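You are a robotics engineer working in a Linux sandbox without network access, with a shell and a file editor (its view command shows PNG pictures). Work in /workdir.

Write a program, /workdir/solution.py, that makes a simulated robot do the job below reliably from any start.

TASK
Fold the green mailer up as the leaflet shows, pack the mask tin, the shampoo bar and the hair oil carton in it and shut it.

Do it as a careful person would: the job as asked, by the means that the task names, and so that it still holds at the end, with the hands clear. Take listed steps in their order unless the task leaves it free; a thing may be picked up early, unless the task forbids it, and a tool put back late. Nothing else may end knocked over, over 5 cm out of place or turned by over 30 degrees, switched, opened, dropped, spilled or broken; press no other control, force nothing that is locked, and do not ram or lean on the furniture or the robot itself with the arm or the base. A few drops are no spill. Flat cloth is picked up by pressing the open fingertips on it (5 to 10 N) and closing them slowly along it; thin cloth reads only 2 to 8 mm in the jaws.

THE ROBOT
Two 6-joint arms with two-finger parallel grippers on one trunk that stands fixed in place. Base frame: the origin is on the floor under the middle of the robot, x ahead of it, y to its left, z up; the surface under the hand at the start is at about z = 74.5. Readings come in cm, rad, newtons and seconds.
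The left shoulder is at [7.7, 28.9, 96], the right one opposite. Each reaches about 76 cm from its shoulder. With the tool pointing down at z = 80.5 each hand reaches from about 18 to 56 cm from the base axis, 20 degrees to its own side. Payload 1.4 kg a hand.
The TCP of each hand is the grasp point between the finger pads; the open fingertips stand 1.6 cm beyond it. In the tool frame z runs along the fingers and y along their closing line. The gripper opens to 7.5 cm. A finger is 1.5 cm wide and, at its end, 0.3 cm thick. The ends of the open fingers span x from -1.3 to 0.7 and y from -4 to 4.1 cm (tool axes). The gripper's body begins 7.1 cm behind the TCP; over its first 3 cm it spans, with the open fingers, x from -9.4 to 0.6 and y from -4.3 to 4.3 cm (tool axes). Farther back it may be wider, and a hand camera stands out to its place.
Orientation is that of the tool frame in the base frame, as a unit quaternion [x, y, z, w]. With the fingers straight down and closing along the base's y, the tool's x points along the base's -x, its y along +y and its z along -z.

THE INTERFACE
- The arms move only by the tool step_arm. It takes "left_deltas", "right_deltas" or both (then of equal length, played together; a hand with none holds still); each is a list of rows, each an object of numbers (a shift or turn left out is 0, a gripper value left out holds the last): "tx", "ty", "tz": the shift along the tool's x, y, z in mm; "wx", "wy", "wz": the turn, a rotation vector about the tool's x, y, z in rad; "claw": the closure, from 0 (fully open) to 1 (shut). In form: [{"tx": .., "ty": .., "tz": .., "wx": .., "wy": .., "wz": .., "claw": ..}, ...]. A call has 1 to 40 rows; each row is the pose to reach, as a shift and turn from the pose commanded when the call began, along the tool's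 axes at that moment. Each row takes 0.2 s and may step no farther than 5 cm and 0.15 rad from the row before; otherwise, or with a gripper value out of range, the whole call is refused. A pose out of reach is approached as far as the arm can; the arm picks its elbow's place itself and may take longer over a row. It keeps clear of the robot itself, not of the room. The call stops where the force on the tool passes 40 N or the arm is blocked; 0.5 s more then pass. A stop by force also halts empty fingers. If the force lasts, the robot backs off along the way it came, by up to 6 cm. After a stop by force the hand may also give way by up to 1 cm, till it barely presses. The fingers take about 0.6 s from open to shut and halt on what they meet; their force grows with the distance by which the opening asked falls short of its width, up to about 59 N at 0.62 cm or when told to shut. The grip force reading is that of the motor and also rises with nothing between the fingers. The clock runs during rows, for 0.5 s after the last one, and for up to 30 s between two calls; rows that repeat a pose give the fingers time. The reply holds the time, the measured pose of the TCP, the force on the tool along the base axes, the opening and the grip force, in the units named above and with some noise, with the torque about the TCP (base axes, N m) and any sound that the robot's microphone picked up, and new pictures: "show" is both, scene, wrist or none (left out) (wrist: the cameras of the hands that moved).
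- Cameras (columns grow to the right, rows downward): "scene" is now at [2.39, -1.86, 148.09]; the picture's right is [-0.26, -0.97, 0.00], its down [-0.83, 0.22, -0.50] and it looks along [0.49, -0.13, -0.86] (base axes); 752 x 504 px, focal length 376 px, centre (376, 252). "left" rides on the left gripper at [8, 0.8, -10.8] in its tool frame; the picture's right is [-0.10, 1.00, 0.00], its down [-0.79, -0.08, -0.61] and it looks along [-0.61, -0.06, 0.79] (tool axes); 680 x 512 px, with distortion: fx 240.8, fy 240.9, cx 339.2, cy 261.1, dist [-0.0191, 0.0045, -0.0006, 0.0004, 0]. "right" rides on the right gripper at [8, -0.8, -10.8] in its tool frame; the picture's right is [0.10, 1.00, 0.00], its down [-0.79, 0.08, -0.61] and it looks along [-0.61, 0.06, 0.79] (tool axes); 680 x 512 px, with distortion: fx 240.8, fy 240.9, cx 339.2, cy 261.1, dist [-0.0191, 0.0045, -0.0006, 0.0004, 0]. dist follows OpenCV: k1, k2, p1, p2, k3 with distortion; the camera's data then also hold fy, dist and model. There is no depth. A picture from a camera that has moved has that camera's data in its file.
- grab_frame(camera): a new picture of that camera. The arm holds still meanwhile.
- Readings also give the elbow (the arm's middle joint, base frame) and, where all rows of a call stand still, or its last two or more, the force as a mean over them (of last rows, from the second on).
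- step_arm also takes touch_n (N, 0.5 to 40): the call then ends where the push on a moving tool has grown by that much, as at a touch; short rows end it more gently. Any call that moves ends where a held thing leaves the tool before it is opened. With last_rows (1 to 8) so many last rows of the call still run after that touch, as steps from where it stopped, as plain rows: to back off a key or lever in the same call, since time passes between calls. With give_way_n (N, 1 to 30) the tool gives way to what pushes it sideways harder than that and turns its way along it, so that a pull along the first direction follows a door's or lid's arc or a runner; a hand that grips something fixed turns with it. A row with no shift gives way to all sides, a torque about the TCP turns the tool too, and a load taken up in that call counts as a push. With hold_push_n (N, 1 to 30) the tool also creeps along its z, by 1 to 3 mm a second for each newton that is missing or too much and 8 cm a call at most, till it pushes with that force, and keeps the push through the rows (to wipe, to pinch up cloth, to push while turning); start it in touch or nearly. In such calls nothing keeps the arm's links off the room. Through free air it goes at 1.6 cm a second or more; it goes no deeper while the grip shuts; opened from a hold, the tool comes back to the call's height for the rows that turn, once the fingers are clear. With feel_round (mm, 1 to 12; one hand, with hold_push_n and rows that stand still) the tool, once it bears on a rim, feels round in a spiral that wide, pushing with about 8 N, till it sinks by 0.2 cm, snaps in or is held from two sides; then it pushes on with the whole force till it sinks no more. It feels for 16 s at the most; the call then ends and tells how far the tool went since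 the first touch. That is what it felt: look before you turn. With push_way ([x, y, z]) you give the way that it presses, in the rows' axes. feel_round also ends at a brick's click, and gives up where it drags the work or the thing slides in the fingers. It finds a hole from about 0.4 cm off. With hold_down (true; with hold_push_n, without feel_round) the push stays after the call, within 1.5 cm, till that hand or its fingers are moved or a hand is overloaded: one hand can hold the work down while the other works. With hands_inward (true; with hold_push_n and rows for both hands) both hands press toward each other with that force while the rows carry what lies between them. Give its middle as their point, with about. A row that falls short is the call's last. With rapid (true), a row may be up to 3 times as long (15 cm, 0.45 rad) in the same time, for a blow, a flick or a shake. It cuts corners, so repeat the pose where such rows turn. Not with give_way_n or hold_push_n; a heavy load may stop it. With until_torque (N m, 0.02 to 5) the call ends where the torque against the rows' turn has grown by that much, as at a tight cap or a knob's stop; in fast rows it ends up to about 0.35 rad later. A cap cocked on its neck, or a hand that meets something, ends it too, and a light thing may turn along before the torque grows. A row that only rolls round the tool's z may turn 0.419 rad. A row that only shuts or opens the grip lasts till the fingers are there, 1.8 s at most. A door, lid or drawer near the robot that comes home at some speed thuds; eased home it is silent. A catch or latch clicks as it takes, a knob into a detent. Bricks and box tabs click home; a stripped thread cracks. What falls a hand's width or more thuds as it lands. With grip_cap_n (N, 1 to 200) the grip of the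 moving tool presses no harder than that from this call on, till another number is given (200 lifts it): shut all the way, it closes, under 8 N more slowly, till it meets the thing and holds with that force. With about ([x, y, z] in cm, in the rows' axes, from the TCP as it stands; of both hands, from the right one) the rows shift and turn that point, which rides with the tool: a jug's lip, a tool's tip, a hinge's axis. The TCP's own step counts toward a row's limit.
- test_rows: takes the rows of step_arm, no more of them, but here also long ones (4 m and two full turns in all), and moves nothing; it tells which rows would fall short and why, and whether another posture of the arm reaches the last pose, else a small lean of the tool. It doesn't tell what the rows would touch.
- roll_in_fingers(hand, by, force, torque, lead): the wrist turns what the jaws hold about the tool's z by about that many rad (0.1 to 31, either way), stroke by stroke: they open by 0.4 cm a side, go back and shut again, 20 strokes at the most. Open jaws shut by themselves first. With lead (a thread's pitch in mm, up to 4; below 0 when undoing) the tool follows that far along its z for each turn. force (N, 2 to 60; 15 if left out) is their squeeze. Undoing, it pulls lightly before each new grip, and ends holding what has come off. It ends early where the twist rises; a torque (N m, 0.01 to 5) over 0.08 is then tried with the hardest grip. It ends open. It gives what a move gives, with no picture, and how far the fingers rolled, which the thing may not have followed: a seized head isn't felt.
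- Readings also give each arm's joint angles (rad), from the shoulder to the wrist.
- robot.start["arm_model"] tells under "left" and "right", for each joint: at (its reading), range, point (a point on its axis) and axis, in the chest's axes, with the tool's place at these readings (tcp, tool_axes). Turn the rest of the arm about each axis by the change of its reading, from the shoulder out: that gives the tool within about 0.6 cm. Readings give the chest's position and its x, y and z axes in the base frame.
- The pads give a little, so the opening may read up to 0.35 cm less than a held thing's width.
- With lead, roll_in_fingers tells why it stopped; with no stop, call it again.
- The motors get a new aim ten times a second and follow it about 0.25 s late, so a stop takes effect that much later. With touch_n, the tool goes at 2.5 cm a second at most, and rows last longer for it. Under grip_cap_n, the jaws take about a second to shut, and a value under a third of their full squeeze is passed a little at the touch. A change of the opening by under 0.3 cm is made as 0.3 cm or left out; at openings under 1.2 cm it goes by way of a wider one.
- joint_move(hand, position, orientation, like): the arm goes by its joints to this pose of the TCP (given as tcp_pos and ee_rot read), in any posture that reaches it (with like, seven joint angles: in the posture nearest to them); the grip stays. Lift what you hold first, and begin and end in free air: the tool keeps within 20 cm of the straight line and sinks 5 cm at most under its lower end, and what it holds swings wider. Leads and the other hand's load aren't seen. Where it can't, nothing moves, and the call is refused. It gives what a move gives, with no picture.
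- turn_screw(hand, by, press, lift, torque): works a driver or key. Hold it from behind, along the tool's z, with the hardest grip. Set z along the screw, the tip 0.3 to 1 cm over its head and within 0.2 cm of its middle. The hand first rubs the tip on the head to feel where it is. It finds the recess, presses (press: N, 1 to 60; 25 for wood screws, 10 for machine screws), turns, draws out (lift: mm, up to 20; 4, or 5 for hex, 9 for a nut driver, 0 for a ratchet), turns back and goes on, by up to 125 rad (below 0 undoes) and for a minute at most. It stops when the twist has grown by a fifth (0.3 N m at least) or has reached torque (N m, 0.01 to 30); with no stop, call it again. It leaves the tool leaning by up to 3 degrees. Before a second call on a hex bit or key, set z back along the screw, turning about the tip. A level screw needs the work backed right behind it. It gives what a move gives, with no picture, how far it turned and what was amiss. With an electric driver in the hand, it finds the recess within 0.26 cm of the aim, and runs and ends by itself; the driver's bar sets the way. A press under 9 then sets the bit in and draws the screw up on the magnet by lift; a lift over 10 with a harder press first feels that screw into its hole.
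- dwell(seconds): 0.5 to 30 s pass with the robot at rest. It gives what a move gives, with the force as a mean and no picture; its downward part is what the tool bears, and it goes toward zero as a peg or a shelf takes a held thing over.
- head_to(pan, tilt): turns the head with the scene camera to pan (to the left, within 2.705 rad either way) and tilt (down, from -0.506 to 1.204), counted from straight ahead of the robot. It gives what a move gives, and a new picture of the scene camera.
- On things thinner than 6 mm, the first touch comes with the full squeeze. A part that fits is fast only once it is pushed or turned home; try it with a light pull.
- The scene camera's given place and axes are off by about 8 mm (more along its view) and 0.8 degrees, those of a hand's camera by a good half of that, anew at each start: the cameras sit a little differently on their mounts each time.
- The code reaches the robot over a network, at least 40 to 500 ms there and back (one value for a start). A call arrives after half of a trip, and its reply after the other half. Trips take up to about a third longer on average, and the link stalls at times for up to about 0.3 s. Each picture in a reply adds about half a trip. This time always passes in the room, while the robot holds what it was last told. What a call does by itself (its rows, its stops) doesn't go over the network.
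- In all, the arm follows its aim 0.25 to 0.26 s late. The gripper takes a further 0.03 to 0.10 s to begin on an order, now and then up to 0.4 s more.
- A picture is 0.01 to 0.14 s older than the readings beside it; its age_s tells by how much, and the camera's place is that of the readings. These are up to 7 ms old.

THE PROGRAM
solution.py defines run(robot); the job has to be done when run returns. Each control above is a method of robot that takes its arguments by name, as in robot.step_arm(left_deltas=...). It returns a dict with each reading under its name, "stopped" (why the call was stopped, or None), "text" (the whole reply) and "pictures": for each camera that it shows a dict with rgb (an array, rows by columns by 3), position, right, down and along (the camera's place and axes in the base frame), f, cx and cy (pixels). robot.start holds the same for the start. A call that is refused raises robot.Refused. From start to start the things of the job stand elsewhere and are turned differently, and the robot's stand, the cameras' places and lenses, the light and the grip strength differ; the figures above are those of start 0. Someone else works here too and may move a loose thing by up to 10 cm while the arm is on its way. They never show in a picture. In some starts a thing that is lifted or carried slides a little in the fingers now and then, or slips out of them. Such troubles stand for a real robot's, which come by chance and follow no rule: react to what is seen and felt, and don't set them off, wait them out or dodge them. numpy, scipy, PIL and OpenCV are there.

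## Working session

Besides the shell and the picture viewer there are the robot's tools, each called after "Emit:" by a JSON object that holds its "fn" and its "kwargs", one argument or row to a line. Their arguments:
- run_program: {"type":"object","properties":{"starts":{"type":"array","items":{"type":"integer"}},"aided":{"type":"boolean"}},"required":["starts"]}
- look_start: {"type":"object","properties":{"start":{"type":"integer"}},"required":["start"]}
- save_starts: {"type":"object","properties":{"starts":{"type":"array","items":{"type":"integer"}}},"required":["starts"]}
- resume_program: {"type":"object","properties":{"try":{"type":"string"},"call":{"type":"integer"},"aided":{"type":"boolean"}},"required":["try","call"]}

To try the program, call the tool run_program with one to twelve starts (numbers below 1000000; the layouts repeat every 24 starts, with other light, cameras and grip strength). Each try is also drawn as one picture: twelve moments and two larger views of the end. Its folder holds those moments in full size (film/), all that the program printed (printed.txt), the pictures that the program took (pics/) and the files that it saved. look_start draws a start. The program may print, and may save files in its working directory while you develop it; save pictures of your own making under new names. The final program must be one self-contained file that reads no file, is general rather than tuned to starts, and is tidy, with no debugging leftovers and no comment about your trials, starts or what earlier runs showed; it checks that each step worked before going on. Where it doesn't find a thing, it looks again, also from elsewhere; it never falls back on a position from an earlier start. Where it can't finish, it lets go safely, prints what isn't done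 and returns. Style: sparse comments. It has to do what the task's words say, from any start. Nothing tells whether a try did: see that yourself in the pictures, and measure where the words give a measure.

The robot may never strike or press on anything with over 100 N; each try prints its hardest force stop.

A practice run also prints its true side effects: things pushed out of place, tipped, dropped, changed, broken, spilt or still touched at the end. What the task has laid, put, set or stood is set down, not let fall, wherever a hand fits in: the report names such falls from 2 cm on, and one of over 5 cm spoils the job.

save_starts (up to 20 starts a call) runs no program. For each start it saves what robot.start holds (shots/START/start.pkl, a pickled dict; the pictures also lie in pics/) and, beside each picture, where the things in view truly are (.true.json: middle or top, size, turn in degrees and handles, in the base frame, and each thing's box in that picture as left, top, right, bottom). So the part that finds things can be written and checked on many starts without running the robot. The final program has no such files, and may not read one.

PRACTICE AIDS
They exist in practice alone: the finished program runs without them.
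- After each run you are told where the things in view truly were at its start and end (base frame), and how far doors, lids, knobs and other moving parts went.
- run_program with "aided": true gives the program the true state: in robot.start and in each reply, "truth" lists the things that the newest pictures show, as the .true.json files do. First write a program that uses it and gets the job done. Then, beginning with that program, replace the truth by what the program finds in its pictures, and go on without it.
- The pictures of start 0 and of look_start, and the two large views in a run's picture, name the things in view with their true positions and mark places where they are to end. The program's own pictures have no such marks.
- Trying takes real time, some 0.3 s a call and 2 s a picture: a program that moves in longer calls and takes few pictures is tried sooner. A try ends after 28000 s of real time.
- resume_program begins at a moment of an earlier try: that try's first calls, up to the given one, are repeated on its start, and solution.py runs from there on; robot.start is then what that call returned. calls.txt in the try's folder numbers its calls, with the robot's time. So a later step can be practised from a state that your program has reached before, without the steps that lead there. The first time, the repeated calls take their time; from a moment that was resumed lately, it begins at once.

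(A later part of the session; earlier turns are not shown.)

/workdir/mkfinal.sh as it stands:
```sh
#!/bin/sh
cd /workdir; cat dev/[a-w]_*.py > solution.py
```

```bash
cd /workdir && ./mkfinal.sh && wc -l dev/[a-w]_*.py solution.py && cat dev/f_fold.py
```

```text
   216 dev/a_base.py
   101 dev/b_mailer.py
   177 dev/b_view.py
   193 dev/b_watch.py
   343 dev/c_arms.py
   113 dev/d_calib.py
    97 dev/e_arrange.py
   352 dev/f_fold.py
   264 dev/g_items.py
   106 dev/h_lid.py
   160 dev/j_job.py
  2122 solution.py
  4244 total


# ---------------------------------------------------------------- front and back wall, the lid lying to the left

def leaning(box, tip, away, tilt, width=0.0, finger=0, push=(0, 0, 0), turn=0):
    """An aim given in the mailer's frame, the hand leaning toward `away`; with finger = 1, the
    fingertip on that side is on the point."""
    spin = rot(EZ, turn)
    z, camera = spin @ -(away * sind(tilt) + EZ * cosd(tilt)), spin @ -EX
    y = finger * width / 2 * np.sign(np.cross(z, camera) @ away)
    return Aim(box.M @ tool(np.array(tip, float), z, camera, y), width, box.M[:3, :3] @ np.array(push, float), (0, y, TIP))


class Swing:
    """The places that a wall passes as it rises about its crease from lying along `out`."""

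    def __init__(self, hinge, out):
        self.hinge, self.out = np.array(hinge, float), out

    def normal(self, angle):
        return EZ * cosd(angle) - self.out * sind(angle)

    def at(self, angle, radius, behind=0.0):
        return self.hinge + radius * (self.out * cosd(angle) + EZ * sind(angle)) - behind * self.normal(angle)


FRONT, BASE, BACK = Swing((3, -5.65, 0), -EY), Swing((3, 5.65, 0), -EY), Swing((0, 5.65, 0), EY)


def raised(aim, height):
    return aim.but(T=shifted(aim.T, height * EZ), push=(0, 0, 0))


def lift_off(rig, hand, height=6):
    aim = rig.arm[hand].aim
    rig.go(hand, raised(aim, 0), raised(aim, height))


def bear_down(rig, hand, box, aim, push):
    rig.go(hand, raised(aim, 1.5))
    rig.go(hand, aim, aim.but(push=box.M[:3, :3] @ push), step=0.7)


def prise_up(rig, box, top=37, force=10):
    """Butts the flat front wall's edge and carries it up by friction, until the back crease keeps a bend."""
    def butt(angle, radius, push=0, lift=0):
        push = push * (EY * cosd(angle) - EZ * sind(angle)) + lift * BASE.normal(angle)
        return leaning(box, BASE.at(angle, radius), -EY, 10, 1.5, 1, push, turn=20)
    rig.go('right', raised(butt(0, 18.35), 0.7))
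    rig.go('right', butt(0, 18.35), butt(0, 18.35, 0, -5), butt(0, 17.35, 4, -5), butt(0, 17.35, force, -5), step=0.7)
    rig.go('right', *[butt(a, 17.35, force, 1) for a in np.linspace(0, top, 5)], step=0.7)
    rig.go('right', butt(top - 10, 17.35, force / 2), butt(top - 20, 17.35, 2), butt(top - 20, 20), step=0.7)
    return box.folded({'back': 11})


def lift_front_wall(rig, box):
    """Tips the blank by pressing its bent back wall flat, gets a finger under the front wall and lifts that half way."""
    def ramp(tip, width=2.5, push=(0, 0, 0)):
        return leaning(box, tip, -EY, 35, width, 1, push)
    on_back, on_base = (leaning(box, (3, y, 0.3), EY, 36) for y in (10, 3))
    rig.travel('right', ramp(FRONT.at(20, 10)), box)
    confirm(rig, 'right', box)
    rig.travel('left', raised(on_back, 5), box)
    bear_down(rig, 'left', box, on_back, (0, -3, -18))
    if box.angle['back'] + box.angle['front'] / 3 < 7:
        box = prise_up(rig, box)
    box = observe(rig, box.folded({'base': box.angle['back']}))
    edge = box.point('front', 3, -11.95)
    if edge[2] < 1.2:
        raise Trouble('the front wall has not risen')
    tip = edge + (0, 1.3, -min(1.7, edge[2] - 0.4))
    rig.go('right', ramp(tip - 3.5 * EY, 6), ramp(tip, 6), step=1.2)
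    lift_off(rig, 'left', 4)
    bear_down(rig, 'left', box, on_base, (0, -3, -19))
    rig.go('right', *[ramp(FRONT.at(a, 5, 0.15), push=4.5 * FRONT.normal(a)) for a in (30, 45, 60, 75, 88)], step=0.7)
    rig.go('right', ramp(FRONT.at(60, 5, 0.15)), ramp(FRONT.at(35, 8.5)), ramp(FRONT.at(60, 12)), step=1.5)
    lift_off(rig, 'left')
    return box.folded({'front': 40})


def fold_back_wall(rig, box, top=136):
    """Tips the blank by its front wall to get a hand under the lid, then holds the base and folds the back wall over."""
    front, back, hold = box.angle['front'], box.angle['back'], leaning(box, (0, -1.5, 0.3), -EY, 52)

    def wedge(tip, tilt=60, push=(0, 0, 0)):
        return leaning(box, tip, EY, tilt, push=push)

    def presser(angle, behind=-0.3, push=0):
        return leaning(box, FRONT.at(angle, 4.8, behind) - 0.5 * EX, -EY, 10, push=(0, 0, -push))

    def finger(a, force):
        return wedge(BACK.at(a, 5.2, 0.45), np.interp(a, [60, 120], [60, 35]), force * BACK.normal(a))
    if back < 25:
        rig.travel('right', presser(front + 25, -3), box)
        confirm(rig, 'right', box)
        rig.travel('left', wedge((0, 30.7, 1)), box)
        rig.go('right', presser(front + 10), *[presser(a, push=2) for a in np.linspace(front, 0, 4)], presser(0, push=8), step=1)
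        rig.go('left', wedge((0, 17, 1)), step=1.5)
        rig.go('right', presser(0), presser(front / 2), presser(front + 15), presser(front + 25, -3), step=1.2)
        rig.go('right', raised(hold, 4))
    else:
        rig.travel('left', wedge((0, 13, 1)), box)
        rig.travel('right', raised(hold, 4), box)
    rig.go('right', hold, hold.but(push=box.M[:3, :3] @ (0, 3, -18)), step=0.8)
    rig.go('left', wedge((0, 11.5, 1)), *[finger(a, 1.5 + a / 30) for a in np.linspace(30, top, 9)], step=1)
    rig.wait(8)
    rig.go('left', *[finger(a, max(0, (a - 75) / 11)) for a in np.linspace(top, 62, 6)], wedge((0, 16, 5), 55), step=1.5)
    lift_off(rig, 'right', 8)
    return box.folded({'base': 0, 'back': 76, 'front': min(front, 32)})


def pinching(box, x, slant, camera, width=0.0, push=0, radius=2.6):
    """An aim with the fingers on both sides of the front wall, the hand slanting along it toward +x."""
    tip, up = box.point('front', x, -5.65 - radius), box.frames()['front'][:3, :3] @ -EY
    return Aim(box.M @ tool(tip, -(up * cosd(slant) + EX * sind(slant)), camera * EX), width, (0, 0, -push))


def stand_front_wall(rig, box, top=104):
    """Takes the half-raised front wall between the fingers and rolls it up about its crease."""
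    low = max(box.angle['front'], 42)

    def grip(angle, width=0.0, push=0, radius=2.6):
        return pinching(box.folded({'front': angle}), -3, 0, -1, width, push, radius)
    rig.travel('right', grip(low, 4, radius=8.5), box)
    confirm(rig, 'right', box)
    rig.go('right', grip(low, 4), step=1.5)
    rig.go('right', grip(low + 8, 2, 1), grip(low + 14, 0, 4), step=0.6)
    rig.go('right', *[grip(a, 0, 7) for a in np.linspace(low + 14, top, 6)], step=1)
    rig.wait(6)
    rig.go('right', *[grip(a, 0, 3) for a in np.linspace(top, 62, 5)], grip(62, 3), grip(62, 3, radius=9), step=1.2)
    return box.folded({'front': 59})


def take_front_wall(rig, hand, box, grip, push=0):
    rig.travel(hand, pinching(box, *grip, 2.4, radius=8.5), box)
    confirm(rig, hand, box)
    rig.go(hand, pinching(box, *grip, 2.4), step=1.5)
    rig.go(hand, pinching(box, *grip), pinching(box, *grip, push=push), step=0.7)
    if not 0.1 < rig.arm[hand].width() < 0.5:
        raise Trouble('the front wall is not between the fingers')


def leave_front_wall(rig, hand, box, grip):
    rig.go(hand, pinching(box, *grip), pinching(box, *grip, 2.4), step=0.7)
    rig.go(hand, pinching(box, *grip, 2.4, radius=9), step=1.5)


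def shift_mailer(rig, box, goal):
    """Slides the mailer by its front wall as far toward a pose as one grip allows."""
    stages, best = [Mailer(blend(box.M, goal, s), box.angle) for s in np.linspace(0, 1, 13)], (1, 0)
    for hand, slant, camera in product(HANDS, (0, -30, 30), (1, -1)):
        grip, arm, rooms = (3 * np.sign(slant or SIDE[hand]), slant, camera), rig.arm[hand], []
        for stage in stages:
            aim = pinching(stage, *grip)
            parts, room = capsules(hand, aim.T, 2.4), min(arm.room(aim), arm.room(pinching(stage, *grip, radius=9)))
            lid = stage.cloud(['lid', 'tuck', ('wing', 1), ('wing', -1)])
            if room < 0.12 or rig.wall_gap(parts) < 2.5 or point_gaps(aim.T, 2.4, parts, lid).min() < 2:
                break
            rooms.append(room)
        if (len(rooms), min(rooms, default=0)) > best[:2]:
            best = len(rooms), min(rooms), hand, grip
    if best[0] < 2:
        raise Trouble('no hand can move the mailer')
    count, _, hand, grip = best
    take_front_wall(rig, hand, box, grip)
    rig.go(hand, *[pinching(stage, *grip) for stage in stages[:count]], step=1.2)
    leave_front_wall(rig, hand, stages[count - 1], grip)
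    return stages[count - 1]


def move_mailer(rig, box, goal):
    return (slide_blank if box.angle['front'] < 20 else shift_mailer)(rig, box, goal)


# ---------------------------------------------------------------- the ends, the front wall facing the robot
# An end is told by s: 1 is the right one, -1 the left one.

def end_hand(s):
    return 'right' if s > 0 else 'left'


def roll_front_wall(rig, box, s, angle, push):
    stages = [box.folded({'front': a}) for a in np.linspace(box.angle['front'], angle, 4)]
    rig.go(end_hand(s), *[pinching(stage, 4 * s, 40 * s, s, push=push) for stage in stages], step=1)
    return stages[-1]


def hold_front_wall(rig, box, s, angle=86, push=10):
    take_front_wall(rig, end_hand(s), box, (4 * s, 40 * s, s), 3)
    return roll_front_wall(rig, box, s, angle, push)


def release_front_wall(rig, box, s, angle):
    box = roll_front_wall(rig, box, s, angle, 3)
    leave_front_wall(rig, end_hand(s), box, (4 * s, 40 * s, s))
    return box


def touching(box, name, spot, R, force=0.0, off=0.0, width=0.0, finger=0):
    """An aim that brings a fingertip of the hand, oriented R, as near to a spot on a panel's outer face as it can come."""
    frame, point = box.frames()[name], (0, finger * (width / 2 + 0.1), TIP)
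    normal, cover = frame[:3, 2], apply(frame, COVER[name])
    T = pose(apply(frame, (*spot, -0.4)) - R @ point, R)
    while gripper_gaps(T, width, cover).min() < HALF_BOARD:
        T = shifted(T, -0.05 * normal)
    return Aim(box.M @ shifted(T, -off * normal), width, box.M[:3, :3] @ normal * force, point)


def slanted(s, azimuth, tilt, roll):
    """A hand's orientation at the end s: leaning out (azimuth 0) or to the front (90),
    with the camera below it (roll 0) or round to the side."""
    away = np.array([s * cosd(azimuth), -sind(azimuth), 0])
    z = -(away * sind(tilt) + EZ * cosd(tilt))
    return tool(np.zeros(3), z, rot(z, s * roll) @ (away * cosd(tilt) - EZ * sind(tilt)))[:3, :3]


def fold_ear(rig, box, name, top=150):
    (kind, s), hand = name, end_hand(name[1])

    def finger(a, force=0, off=0):
        if kind == 'back ear':
            R = slanted(s, np.interp(a, [0, 120], [0, 45]), 55, 90)
        else:
            R = slanted(s, np.interp(a, [0, 60], [20, 0]), 47, 0)
        return touching(box.folded({name: a}), name, (13.9 * s, 8.8 if kind == 'back ear' else -8.8), R, force, off)
    rig.travel(hand, finger(box.angle[name], off=1), box)
    rig.go(hand, *[finger(a, 1.5 + a / 100 if kind == 'back ear' else 1.1 + a / 250)
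                   for a in np.linspace(box.angle[name], top, 11)], step=1)
    rig.wait(5)
    rig.go(hand, *[finger(a) for a in np.linspace(top, 68, 6)], finger(68, off=1.5), step=1.5)
    return box.folded({name: 85})


def fold_ears(rig, box, s):
    """Folds both ears at an end well past square, while the other hand holds the front wall."""
    rest = box.angle['front']
    box = observe(rig, hold_front_wall(rig, box, -s))
    for name in ('back ear', s), ('front ear', s):
        if box.angle[name] < EAR_SET:
            box = fold_ear(rig, box, name)
    rig.park(box, end_hand(s))
    return release_front_wall(rig, box, -s, max(rest, 64))


def side_hand(s, out, forward):
    """A hand's orientation at the end s, closing across the side wall and leaning outward and to the front."""
    return rot(EX, forward) @ rot(EY, s * out) @ np.column_stack([-EY, -EX, -EZ])


def along_fingers(box, tip, R, width=0.0, back=0.0, push=0):
    return Aim(box.M @ pose(np.array(tip) - (TIP + back) * R[:, 2], R), width, (0, 0, -push))


def on_side(box, s, width=0.0, back=0.0):
    """An aim with the fingers on both sides of the ears or the wall at the end s."""
    return along_fingers(box, (9.5 * s, 0.6, 1.0), side_hand(s, 0, 36), width, back)


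def clamp_walls(rig, box, s):
    """Stands the front and back wall upright and leaves the hand at the other end clamping both ears there."""
    hand, holder = end_hand(s), end_hand(-s)

    def on_ear(a, width=0.0, back=0.0):
        tip = box.folded({'back': a}).point(('back ear', s), 12.4 * s, 9)
        return along_fingers(box, tip, rot(EX, a - 90) @ side_hand(s, 0, 38), width, back)
    start = box.angle['back']
    rig.travel(hand, on_ear(start, 3, 6), box)
    confirm(rig, hand, box)
    rig.go(hand, on_ear(start, 3), on_ear(start), step=1)
    rig.go(hand, *[on_ear(a) for a in np.linspace(start, 90, 5)], step=0.7)
    box = observe(rig, box.folded({'back': 88}))
    rig.travel(holder, on_side(box, -s, 3.4, 8), box)
    rig.go(holder, on_side(box, -s, 3.4), step=1.2)
    rig.settle(holder)
    rig.go(holder, on_side(box, -s), step=0.7, grip=6)
    rig.go(hand, rig.arm[hand].aim.but(width=3), on_ear(90, 3, 7), step=1.2)
    box = hold_front_wall(rig, box, s, 90, 6)
    rig.go(holder, rig.arm[holder].aim, grip=200)
    return release_front_wall(rig, box, s, 87)


def side_finger(box, s, outer, upper, force=0.0):
    """The leading finger on the inner wall at a stage of rolling the side over."""
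    turned, stage = outer + 2 * upper, box.folded({('outer', s): outer, ('top', s): upper, ('inner', s): upper})
    R = side_hand(s, np.interp(turned, [30, 110, 180], [58, 32, 0]), np.interp(turned, [20, 100], [0, 40]))
    width = np.interp(turned, [110, 170], [0, 7.3])
    if turned > 180:
        spread = 9.97 - s * stage.point(('inner', s), 21.7 * s, -0.5, -0.4)[0]
        width = np.clip(spread + np.interp(turned, [180, 220], [1.5, 0.25]), 0, 7.3)
    return touching(stage, ('inner', s), (21.7 * s, -0.5), R, force, 0, width, s)


def roll_side(rig, box, s):
    """Gets a finger under the side flap while the other hand tips the mailer, and rolls the flap up and over the ears."""
    hand, holder = end_hand(s), end_hand(-s)
    hold, edge = rig.arm[holder].aim, np.array([-9.82 * s, 0, -HALF_BOARD])
    tipped = box.M @ pose(edge, rot(EY, -4 * s)) @ pose(-edge) @ inv(box.M)

    def wedge(x, z):
        return along_fingers(box, (x * s, -0.5, z), side_hand(s, 58, 0))
    rig.travel(hand, wedge(25, 1.5), box)
    rig.move(1, **{hand: [wedge(24.5, 0.5)], holder: [hold.but(T=tipped @ hold.T, push=(0, 0, 0))]})
    rig.go(hand, wedge(21.8, 0.6), side_finger(box, s, 11, 6), step=1)
    rig.go(holder, hold.but(T=inv(tipped) @ hold.T, push=(0, 0, -8)), step=0.5)
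    rig.go(hand, *[side_finger(box, s, a, 12, 1.6) for a in np.linspace(20, 90, 8)], step=1)
    rig.go(holder, hold.but(push=(0, 0, -8)), step=0.5)
    observe(rig, box.folded({('outer', s): 90, ('top', s): 12, ('inner', s): 12}))
    rig.go(hand, *[side_finger(box, s, 90, b, np.interp(b, [20, 55, 75], [3, 3.5, 1]))
                   for b in (20, 28, 36, 45, 52, 60, 66, 72, 78)], step=0.7)


def lock_side(rig, box, s):
    """Squeezes the rolled wall, leans the gripper's heel on it and eases the grip, until both tabs click into their slots."""
    hand, R, heel = end_hand(s), side_hand(s, 0, 46), np.array([0.6, 0, -7.1])

    def pressing(z, width, force=0, y=-3.6):
        x = 9.3 - 0.3 * max(0, width - 1.3)
        return Aim(box.M @ pose(np.array([x * s, y, z]) - R @ heel, R), width, (0, 0, -force), heel)
    before = rig.clicks
    rig.go(hand, pressing(8, 3.2, y=-5), pressing(8, 3.2), pressing(7.3, 3.2), step=0.7)
    rig.go(hand, pressing(7.3, 0), step=0.4)
    for force in (12, 16, 20, 22, 22, 22):
        rig.go(hand, pressing(6.9, 0, force), step=0.4)
        rig.go(hand, pressing(6.9, 1.3, force), step=0.4)
        if rig.clicks >= before + 2:
            break
    rig.go(hand, pressing(6.9, 1.5, 21), step=0.4)
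    rig.go(hand, pressing(7, 2.2), pressing(7.6, 2.2), step=0.7)
    if rig.clicks < before + 2:
        raise Trouble('the tabs have not clicked into their slots')
    return box.folded({(name, s): 90 for name in ('outer', 'top', 'inner', 'front ear', 'back ear')})


def fold_side(rig, box, s):
    """Rolls one side over its ears, unless it already hangs there, and locks it, while the other hand holds the far end."""
    holder, hanging = end_hand(-s), box.angle['outer', s] > 70
    if hanging or box.locked(-s):
        rig.travel(holder, on_side(box, -s, 3, 8), box)
        confirm(rig, holder, box)
        rig.go(holder, on_side(box, -s, 3), step=1.2)
        rig.go(holder, on_side(box, -s), step=0.7)
    else:
        box = clamp_walls(rig, box, s)
    box = observe(rig, box)
    if hanging:
        box = box.folded({('outer', s): 90, ('top', s): 70, ('inner', s): 105})
        rig.travel(end_hand(s), on_side(box, s, 3.2, 9), box)
    else:
        roll_side(rig, box, s)
    box = lock_side(rig, box, s)
    rig.move(1.2, **{end_hand(e): [on_side(box, e, 2.6), on_side(box, e, 2.6, 9)] for e in (1, -1)})
    return box
```

```bash
cd /workdir && cat dev/j_job.py && cat mk.sh && ls dev
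```

```text
# ---------------------------------------------------------------- the job

EAR_SET = 76


class Job:
    """The steps in the leaflet's order, each tried until the cameras show that it has worked."""

    def __init__(self, robot):
        self.rig, self.box = Rig(robot), None
        self.things = self.rig.things = new_things()

    def get_ready(self):
        rig = self.rig
        rig.move(4, **{hand: [aside(hand)] for hand in HANDS})
        for pan, tilt in (0, 1.05), (0, 1.05), (0, 0.95), (0.25, 1), (-0.25, 1):
            rig.note(rig.robot.head_to(pan=pan, tilt=tilt))
            M = calibrate(rig)
            if M is not None:
                self.box, rig.table = Mailer(M), Table(rig.look('scene'), M)
                return
        raise Trouble('the flat mailer is not to be seen')

    def find_things(self, things):
        """Looks for the things from where the hands are, and then from elsewhere."""
        rig, table, views = self.rig, self.rig.table, []
        low, high = np.array([table.front, table.right]) + 4, np.array([table.back + 6, min(table.left, 60)]) - 4
        for station in (None, overhead, aside, lookout):
            if station:
                rig.park(self.box, station=station)
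            views += [rig.look(camera) for camera in ('scene',) + HANDS]
            found = [(thing, locate(thing, views, (low + high) / 2, (high - low) / 2)) for thing in things]
            for thing, T in found:
                thing.T = thing.T if T is None else T
                thing.T = shifted(T, 0.3 * EZ) if T is not None and in_mailer(self.box, thing) else thing.T
            things = [thing for thing, T in found if T is None]
            if not things:
                return
        raise Trouble(f'the {things[0].name} is not to be seen')

    def let_go(self):
        """Sets down what is carried, takes the load off both hands, opens them a little and draws them back."""
        rig = self.rig
        with suppress(Trouble):
            rig.set_load_down()
        busy = [arm for arm in rig.arm.values() if not near(arm.aim.T, lookout(arm.hand).T, 1, 5)]
        for arm in busy:
            with suppress(Trouble):
                rig.go(arm.hand, Aim(arm.at(), min(7.5, arm.width() + 1.5)), grip=200)
        for arm in busy:
            T, other = arm.aim.T, rig.arm[OTHER[arm.hand]].parts()
            for way in (-8 * T[:3, 2], -4 * T[:3, 2] + 4 * EZ, 6 * EZ, 4 * SIDE[arm.hand] * EY):
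                aim = Aim(shifted(T, way))
                parts = capsules(arm.hand, aim.T, arm.aim.width)
                keeps_off = rig.wall_gap(parts) > 0 and arm_gap(parts, other) > min(2, arm_gap(arm.parts(), other))
                if arm.room(aim) > 0.02 and keeps_off:
                    with suppress(Trouble):
                        rig.go(arm.hand, aim, step=1.2)
                    break

    def look(self):
        """Parks the hands and finds the mailer, from elsewhere if need be."""
        for station in (lookout, overhead, aside):
            try:
                self.rig.park(self.box, station=station)
                self.box = observe(self.rig, self.box)
                return
            except Trouble:
                self.let_go()
        raise Trouble('the mailer is not to be seen')

    def attempt(self, what, step, args, check):
        """Tries a step once, and then takes a fresh look with the hands clear."""
        failed = False
        try:
            self.box = step(self.rig, self.box, *args) or self.box
        except Trouble as trouble:
            print(f'Trying to {what}: {trouble}.')
            failed = True
            self.let_go()
            with suppress(Moved):
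                self.box = observe(self.rig, self.box)
        self.look()
        if check:
            check(failed)

    def until(self, what, done, step, *args, tries=4, place=None, check=None):
        """Repeats a step, with the mailer in its place, until it is done."""
        for _ in range(tries):
            if done():
                return
            if place is not None and self.box.angle['lid'] < LID_UP and not near(self.box.M, place, 2.2, 5):
                self.bring(place)
            self.attempt(what, step, args, check)
        if not done():
            raise Trouble(f'it was not possible to {what}')

    def bring(self, place):
        self.until('bring the mailer to its place', lambda: near(self.box.M, place, 1.6, 3.5), move_mailer, place, tries=9)

    def folded(self, least, *names):
        return lambda: all(self.box.angle[name] > least for name in names)

    def clear_table(self):
        for _ in range(2):
            self.find_things(self.things)
            areas = swept_areas(self.box.M, self.rig.table)
            for thing in sorted(self.things, key=lambda thing: -abs(thing.T[1, 3])):
                self.until(f'set the {thing.name} aside', lambda: distance_from(areas, apply(thing.T, thing.outline())).min() > 1,
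                           set_aside, thing, areas, tries=6, check=lambda failed: failed and self.find_things([thing]))

    def fold_tray(self):
        until, folded, (across, facing) = self.until, self.folded, work_places(self.rig.table)
        until('lift the front wall', lambda: folded(28, 'front')() or folded(25, 'back')(),
              lift_front_wall, tries=10, place=across)
        until('fold the back wall up', lambda: folded(62, 'back')() or folded(50, 'front', 'back')(),
              fold_back_wall, place=across)
        until('fold the front wall up', folded(50, 'front'), stand_front_wall)
        for s in (-1, 1):
            until('fold the ears in', folded(EAR_SET, ('back ear', s), ('front ear', s)), fold_ears, s, place=facing)
        for s in (-1, 1):
            until('roll a side wall in', lambda: self.box.locked(s), fold_side, s, place=facing)

    def pack(self):
        def in_place(thing):
            x, y, _ = apply(inv(self.box.M @ thing.slot), thing.T[:3, 3])
            return abs(x) < 2.6 and abs(y) < 1.6

        def check(failed):
            view = self.rig.look('scene')
            lost = [other for other in self.things
                    if (in_mailer(self.box, other) and not seen_inside(other, view)) or (failed and other is thing)]
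            if lost:
                self.find_things(lost)
        for thing in self.things:
            self.until(f'pack the {thing.name}', lambda: in_place(thing), pack, thing,
                       tries=6, place=work_places(self.rig.table)[1], check=check)

    def shut(self):
        until, folded, facing = self.until, self.folded, work_places(self.rig.table)[1]
        for s in (1, -1):
            until('fold a wing of the lid in', folded(87, ('wing', s)), fold_wing, s, place=facing)
        until('fold the tuck flap in', folded(45, 'tuck'), fold_tuck, place=facing)
        until('shut the lid', folded(86, 'lid'), close_lid, place=facing)


def run(robot):
    job = Job(robot)
    steps = [('find the mailer', job.get_ready), ('clear the table', job.clear_table), ('fold the mailer up', job.fold_tray),
             ('pack the things', job.pack), ('shut the mailer', job.shut)]
    for k, (_, step) in enumerate(steps):
        try:
            step()
        except Exception as trouble:
            job.let_go()
            print(f'Stopped: {trouble}. Not done: ' + ', '.join(what for what, _ in steps[k:]) + '.')
            return
    print('The mailer is folded, packed and shut.')
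#!/bin/sh
cd /workdir; cat dev/[a-w]_*.py dev/x_dev.py dev/$1.py > solution.py
a_base.py
b_mailer.py
b_view.py
b_watch.py
c_arms.py
d_calib.py
e1.py
e2.py
e3.py
e_arrange.py
f_fold.py
g_items.py
h_lid.py
j_job.py
lib.py
mont.py
off.py
recs.py
sub.py
x_dev.py
```

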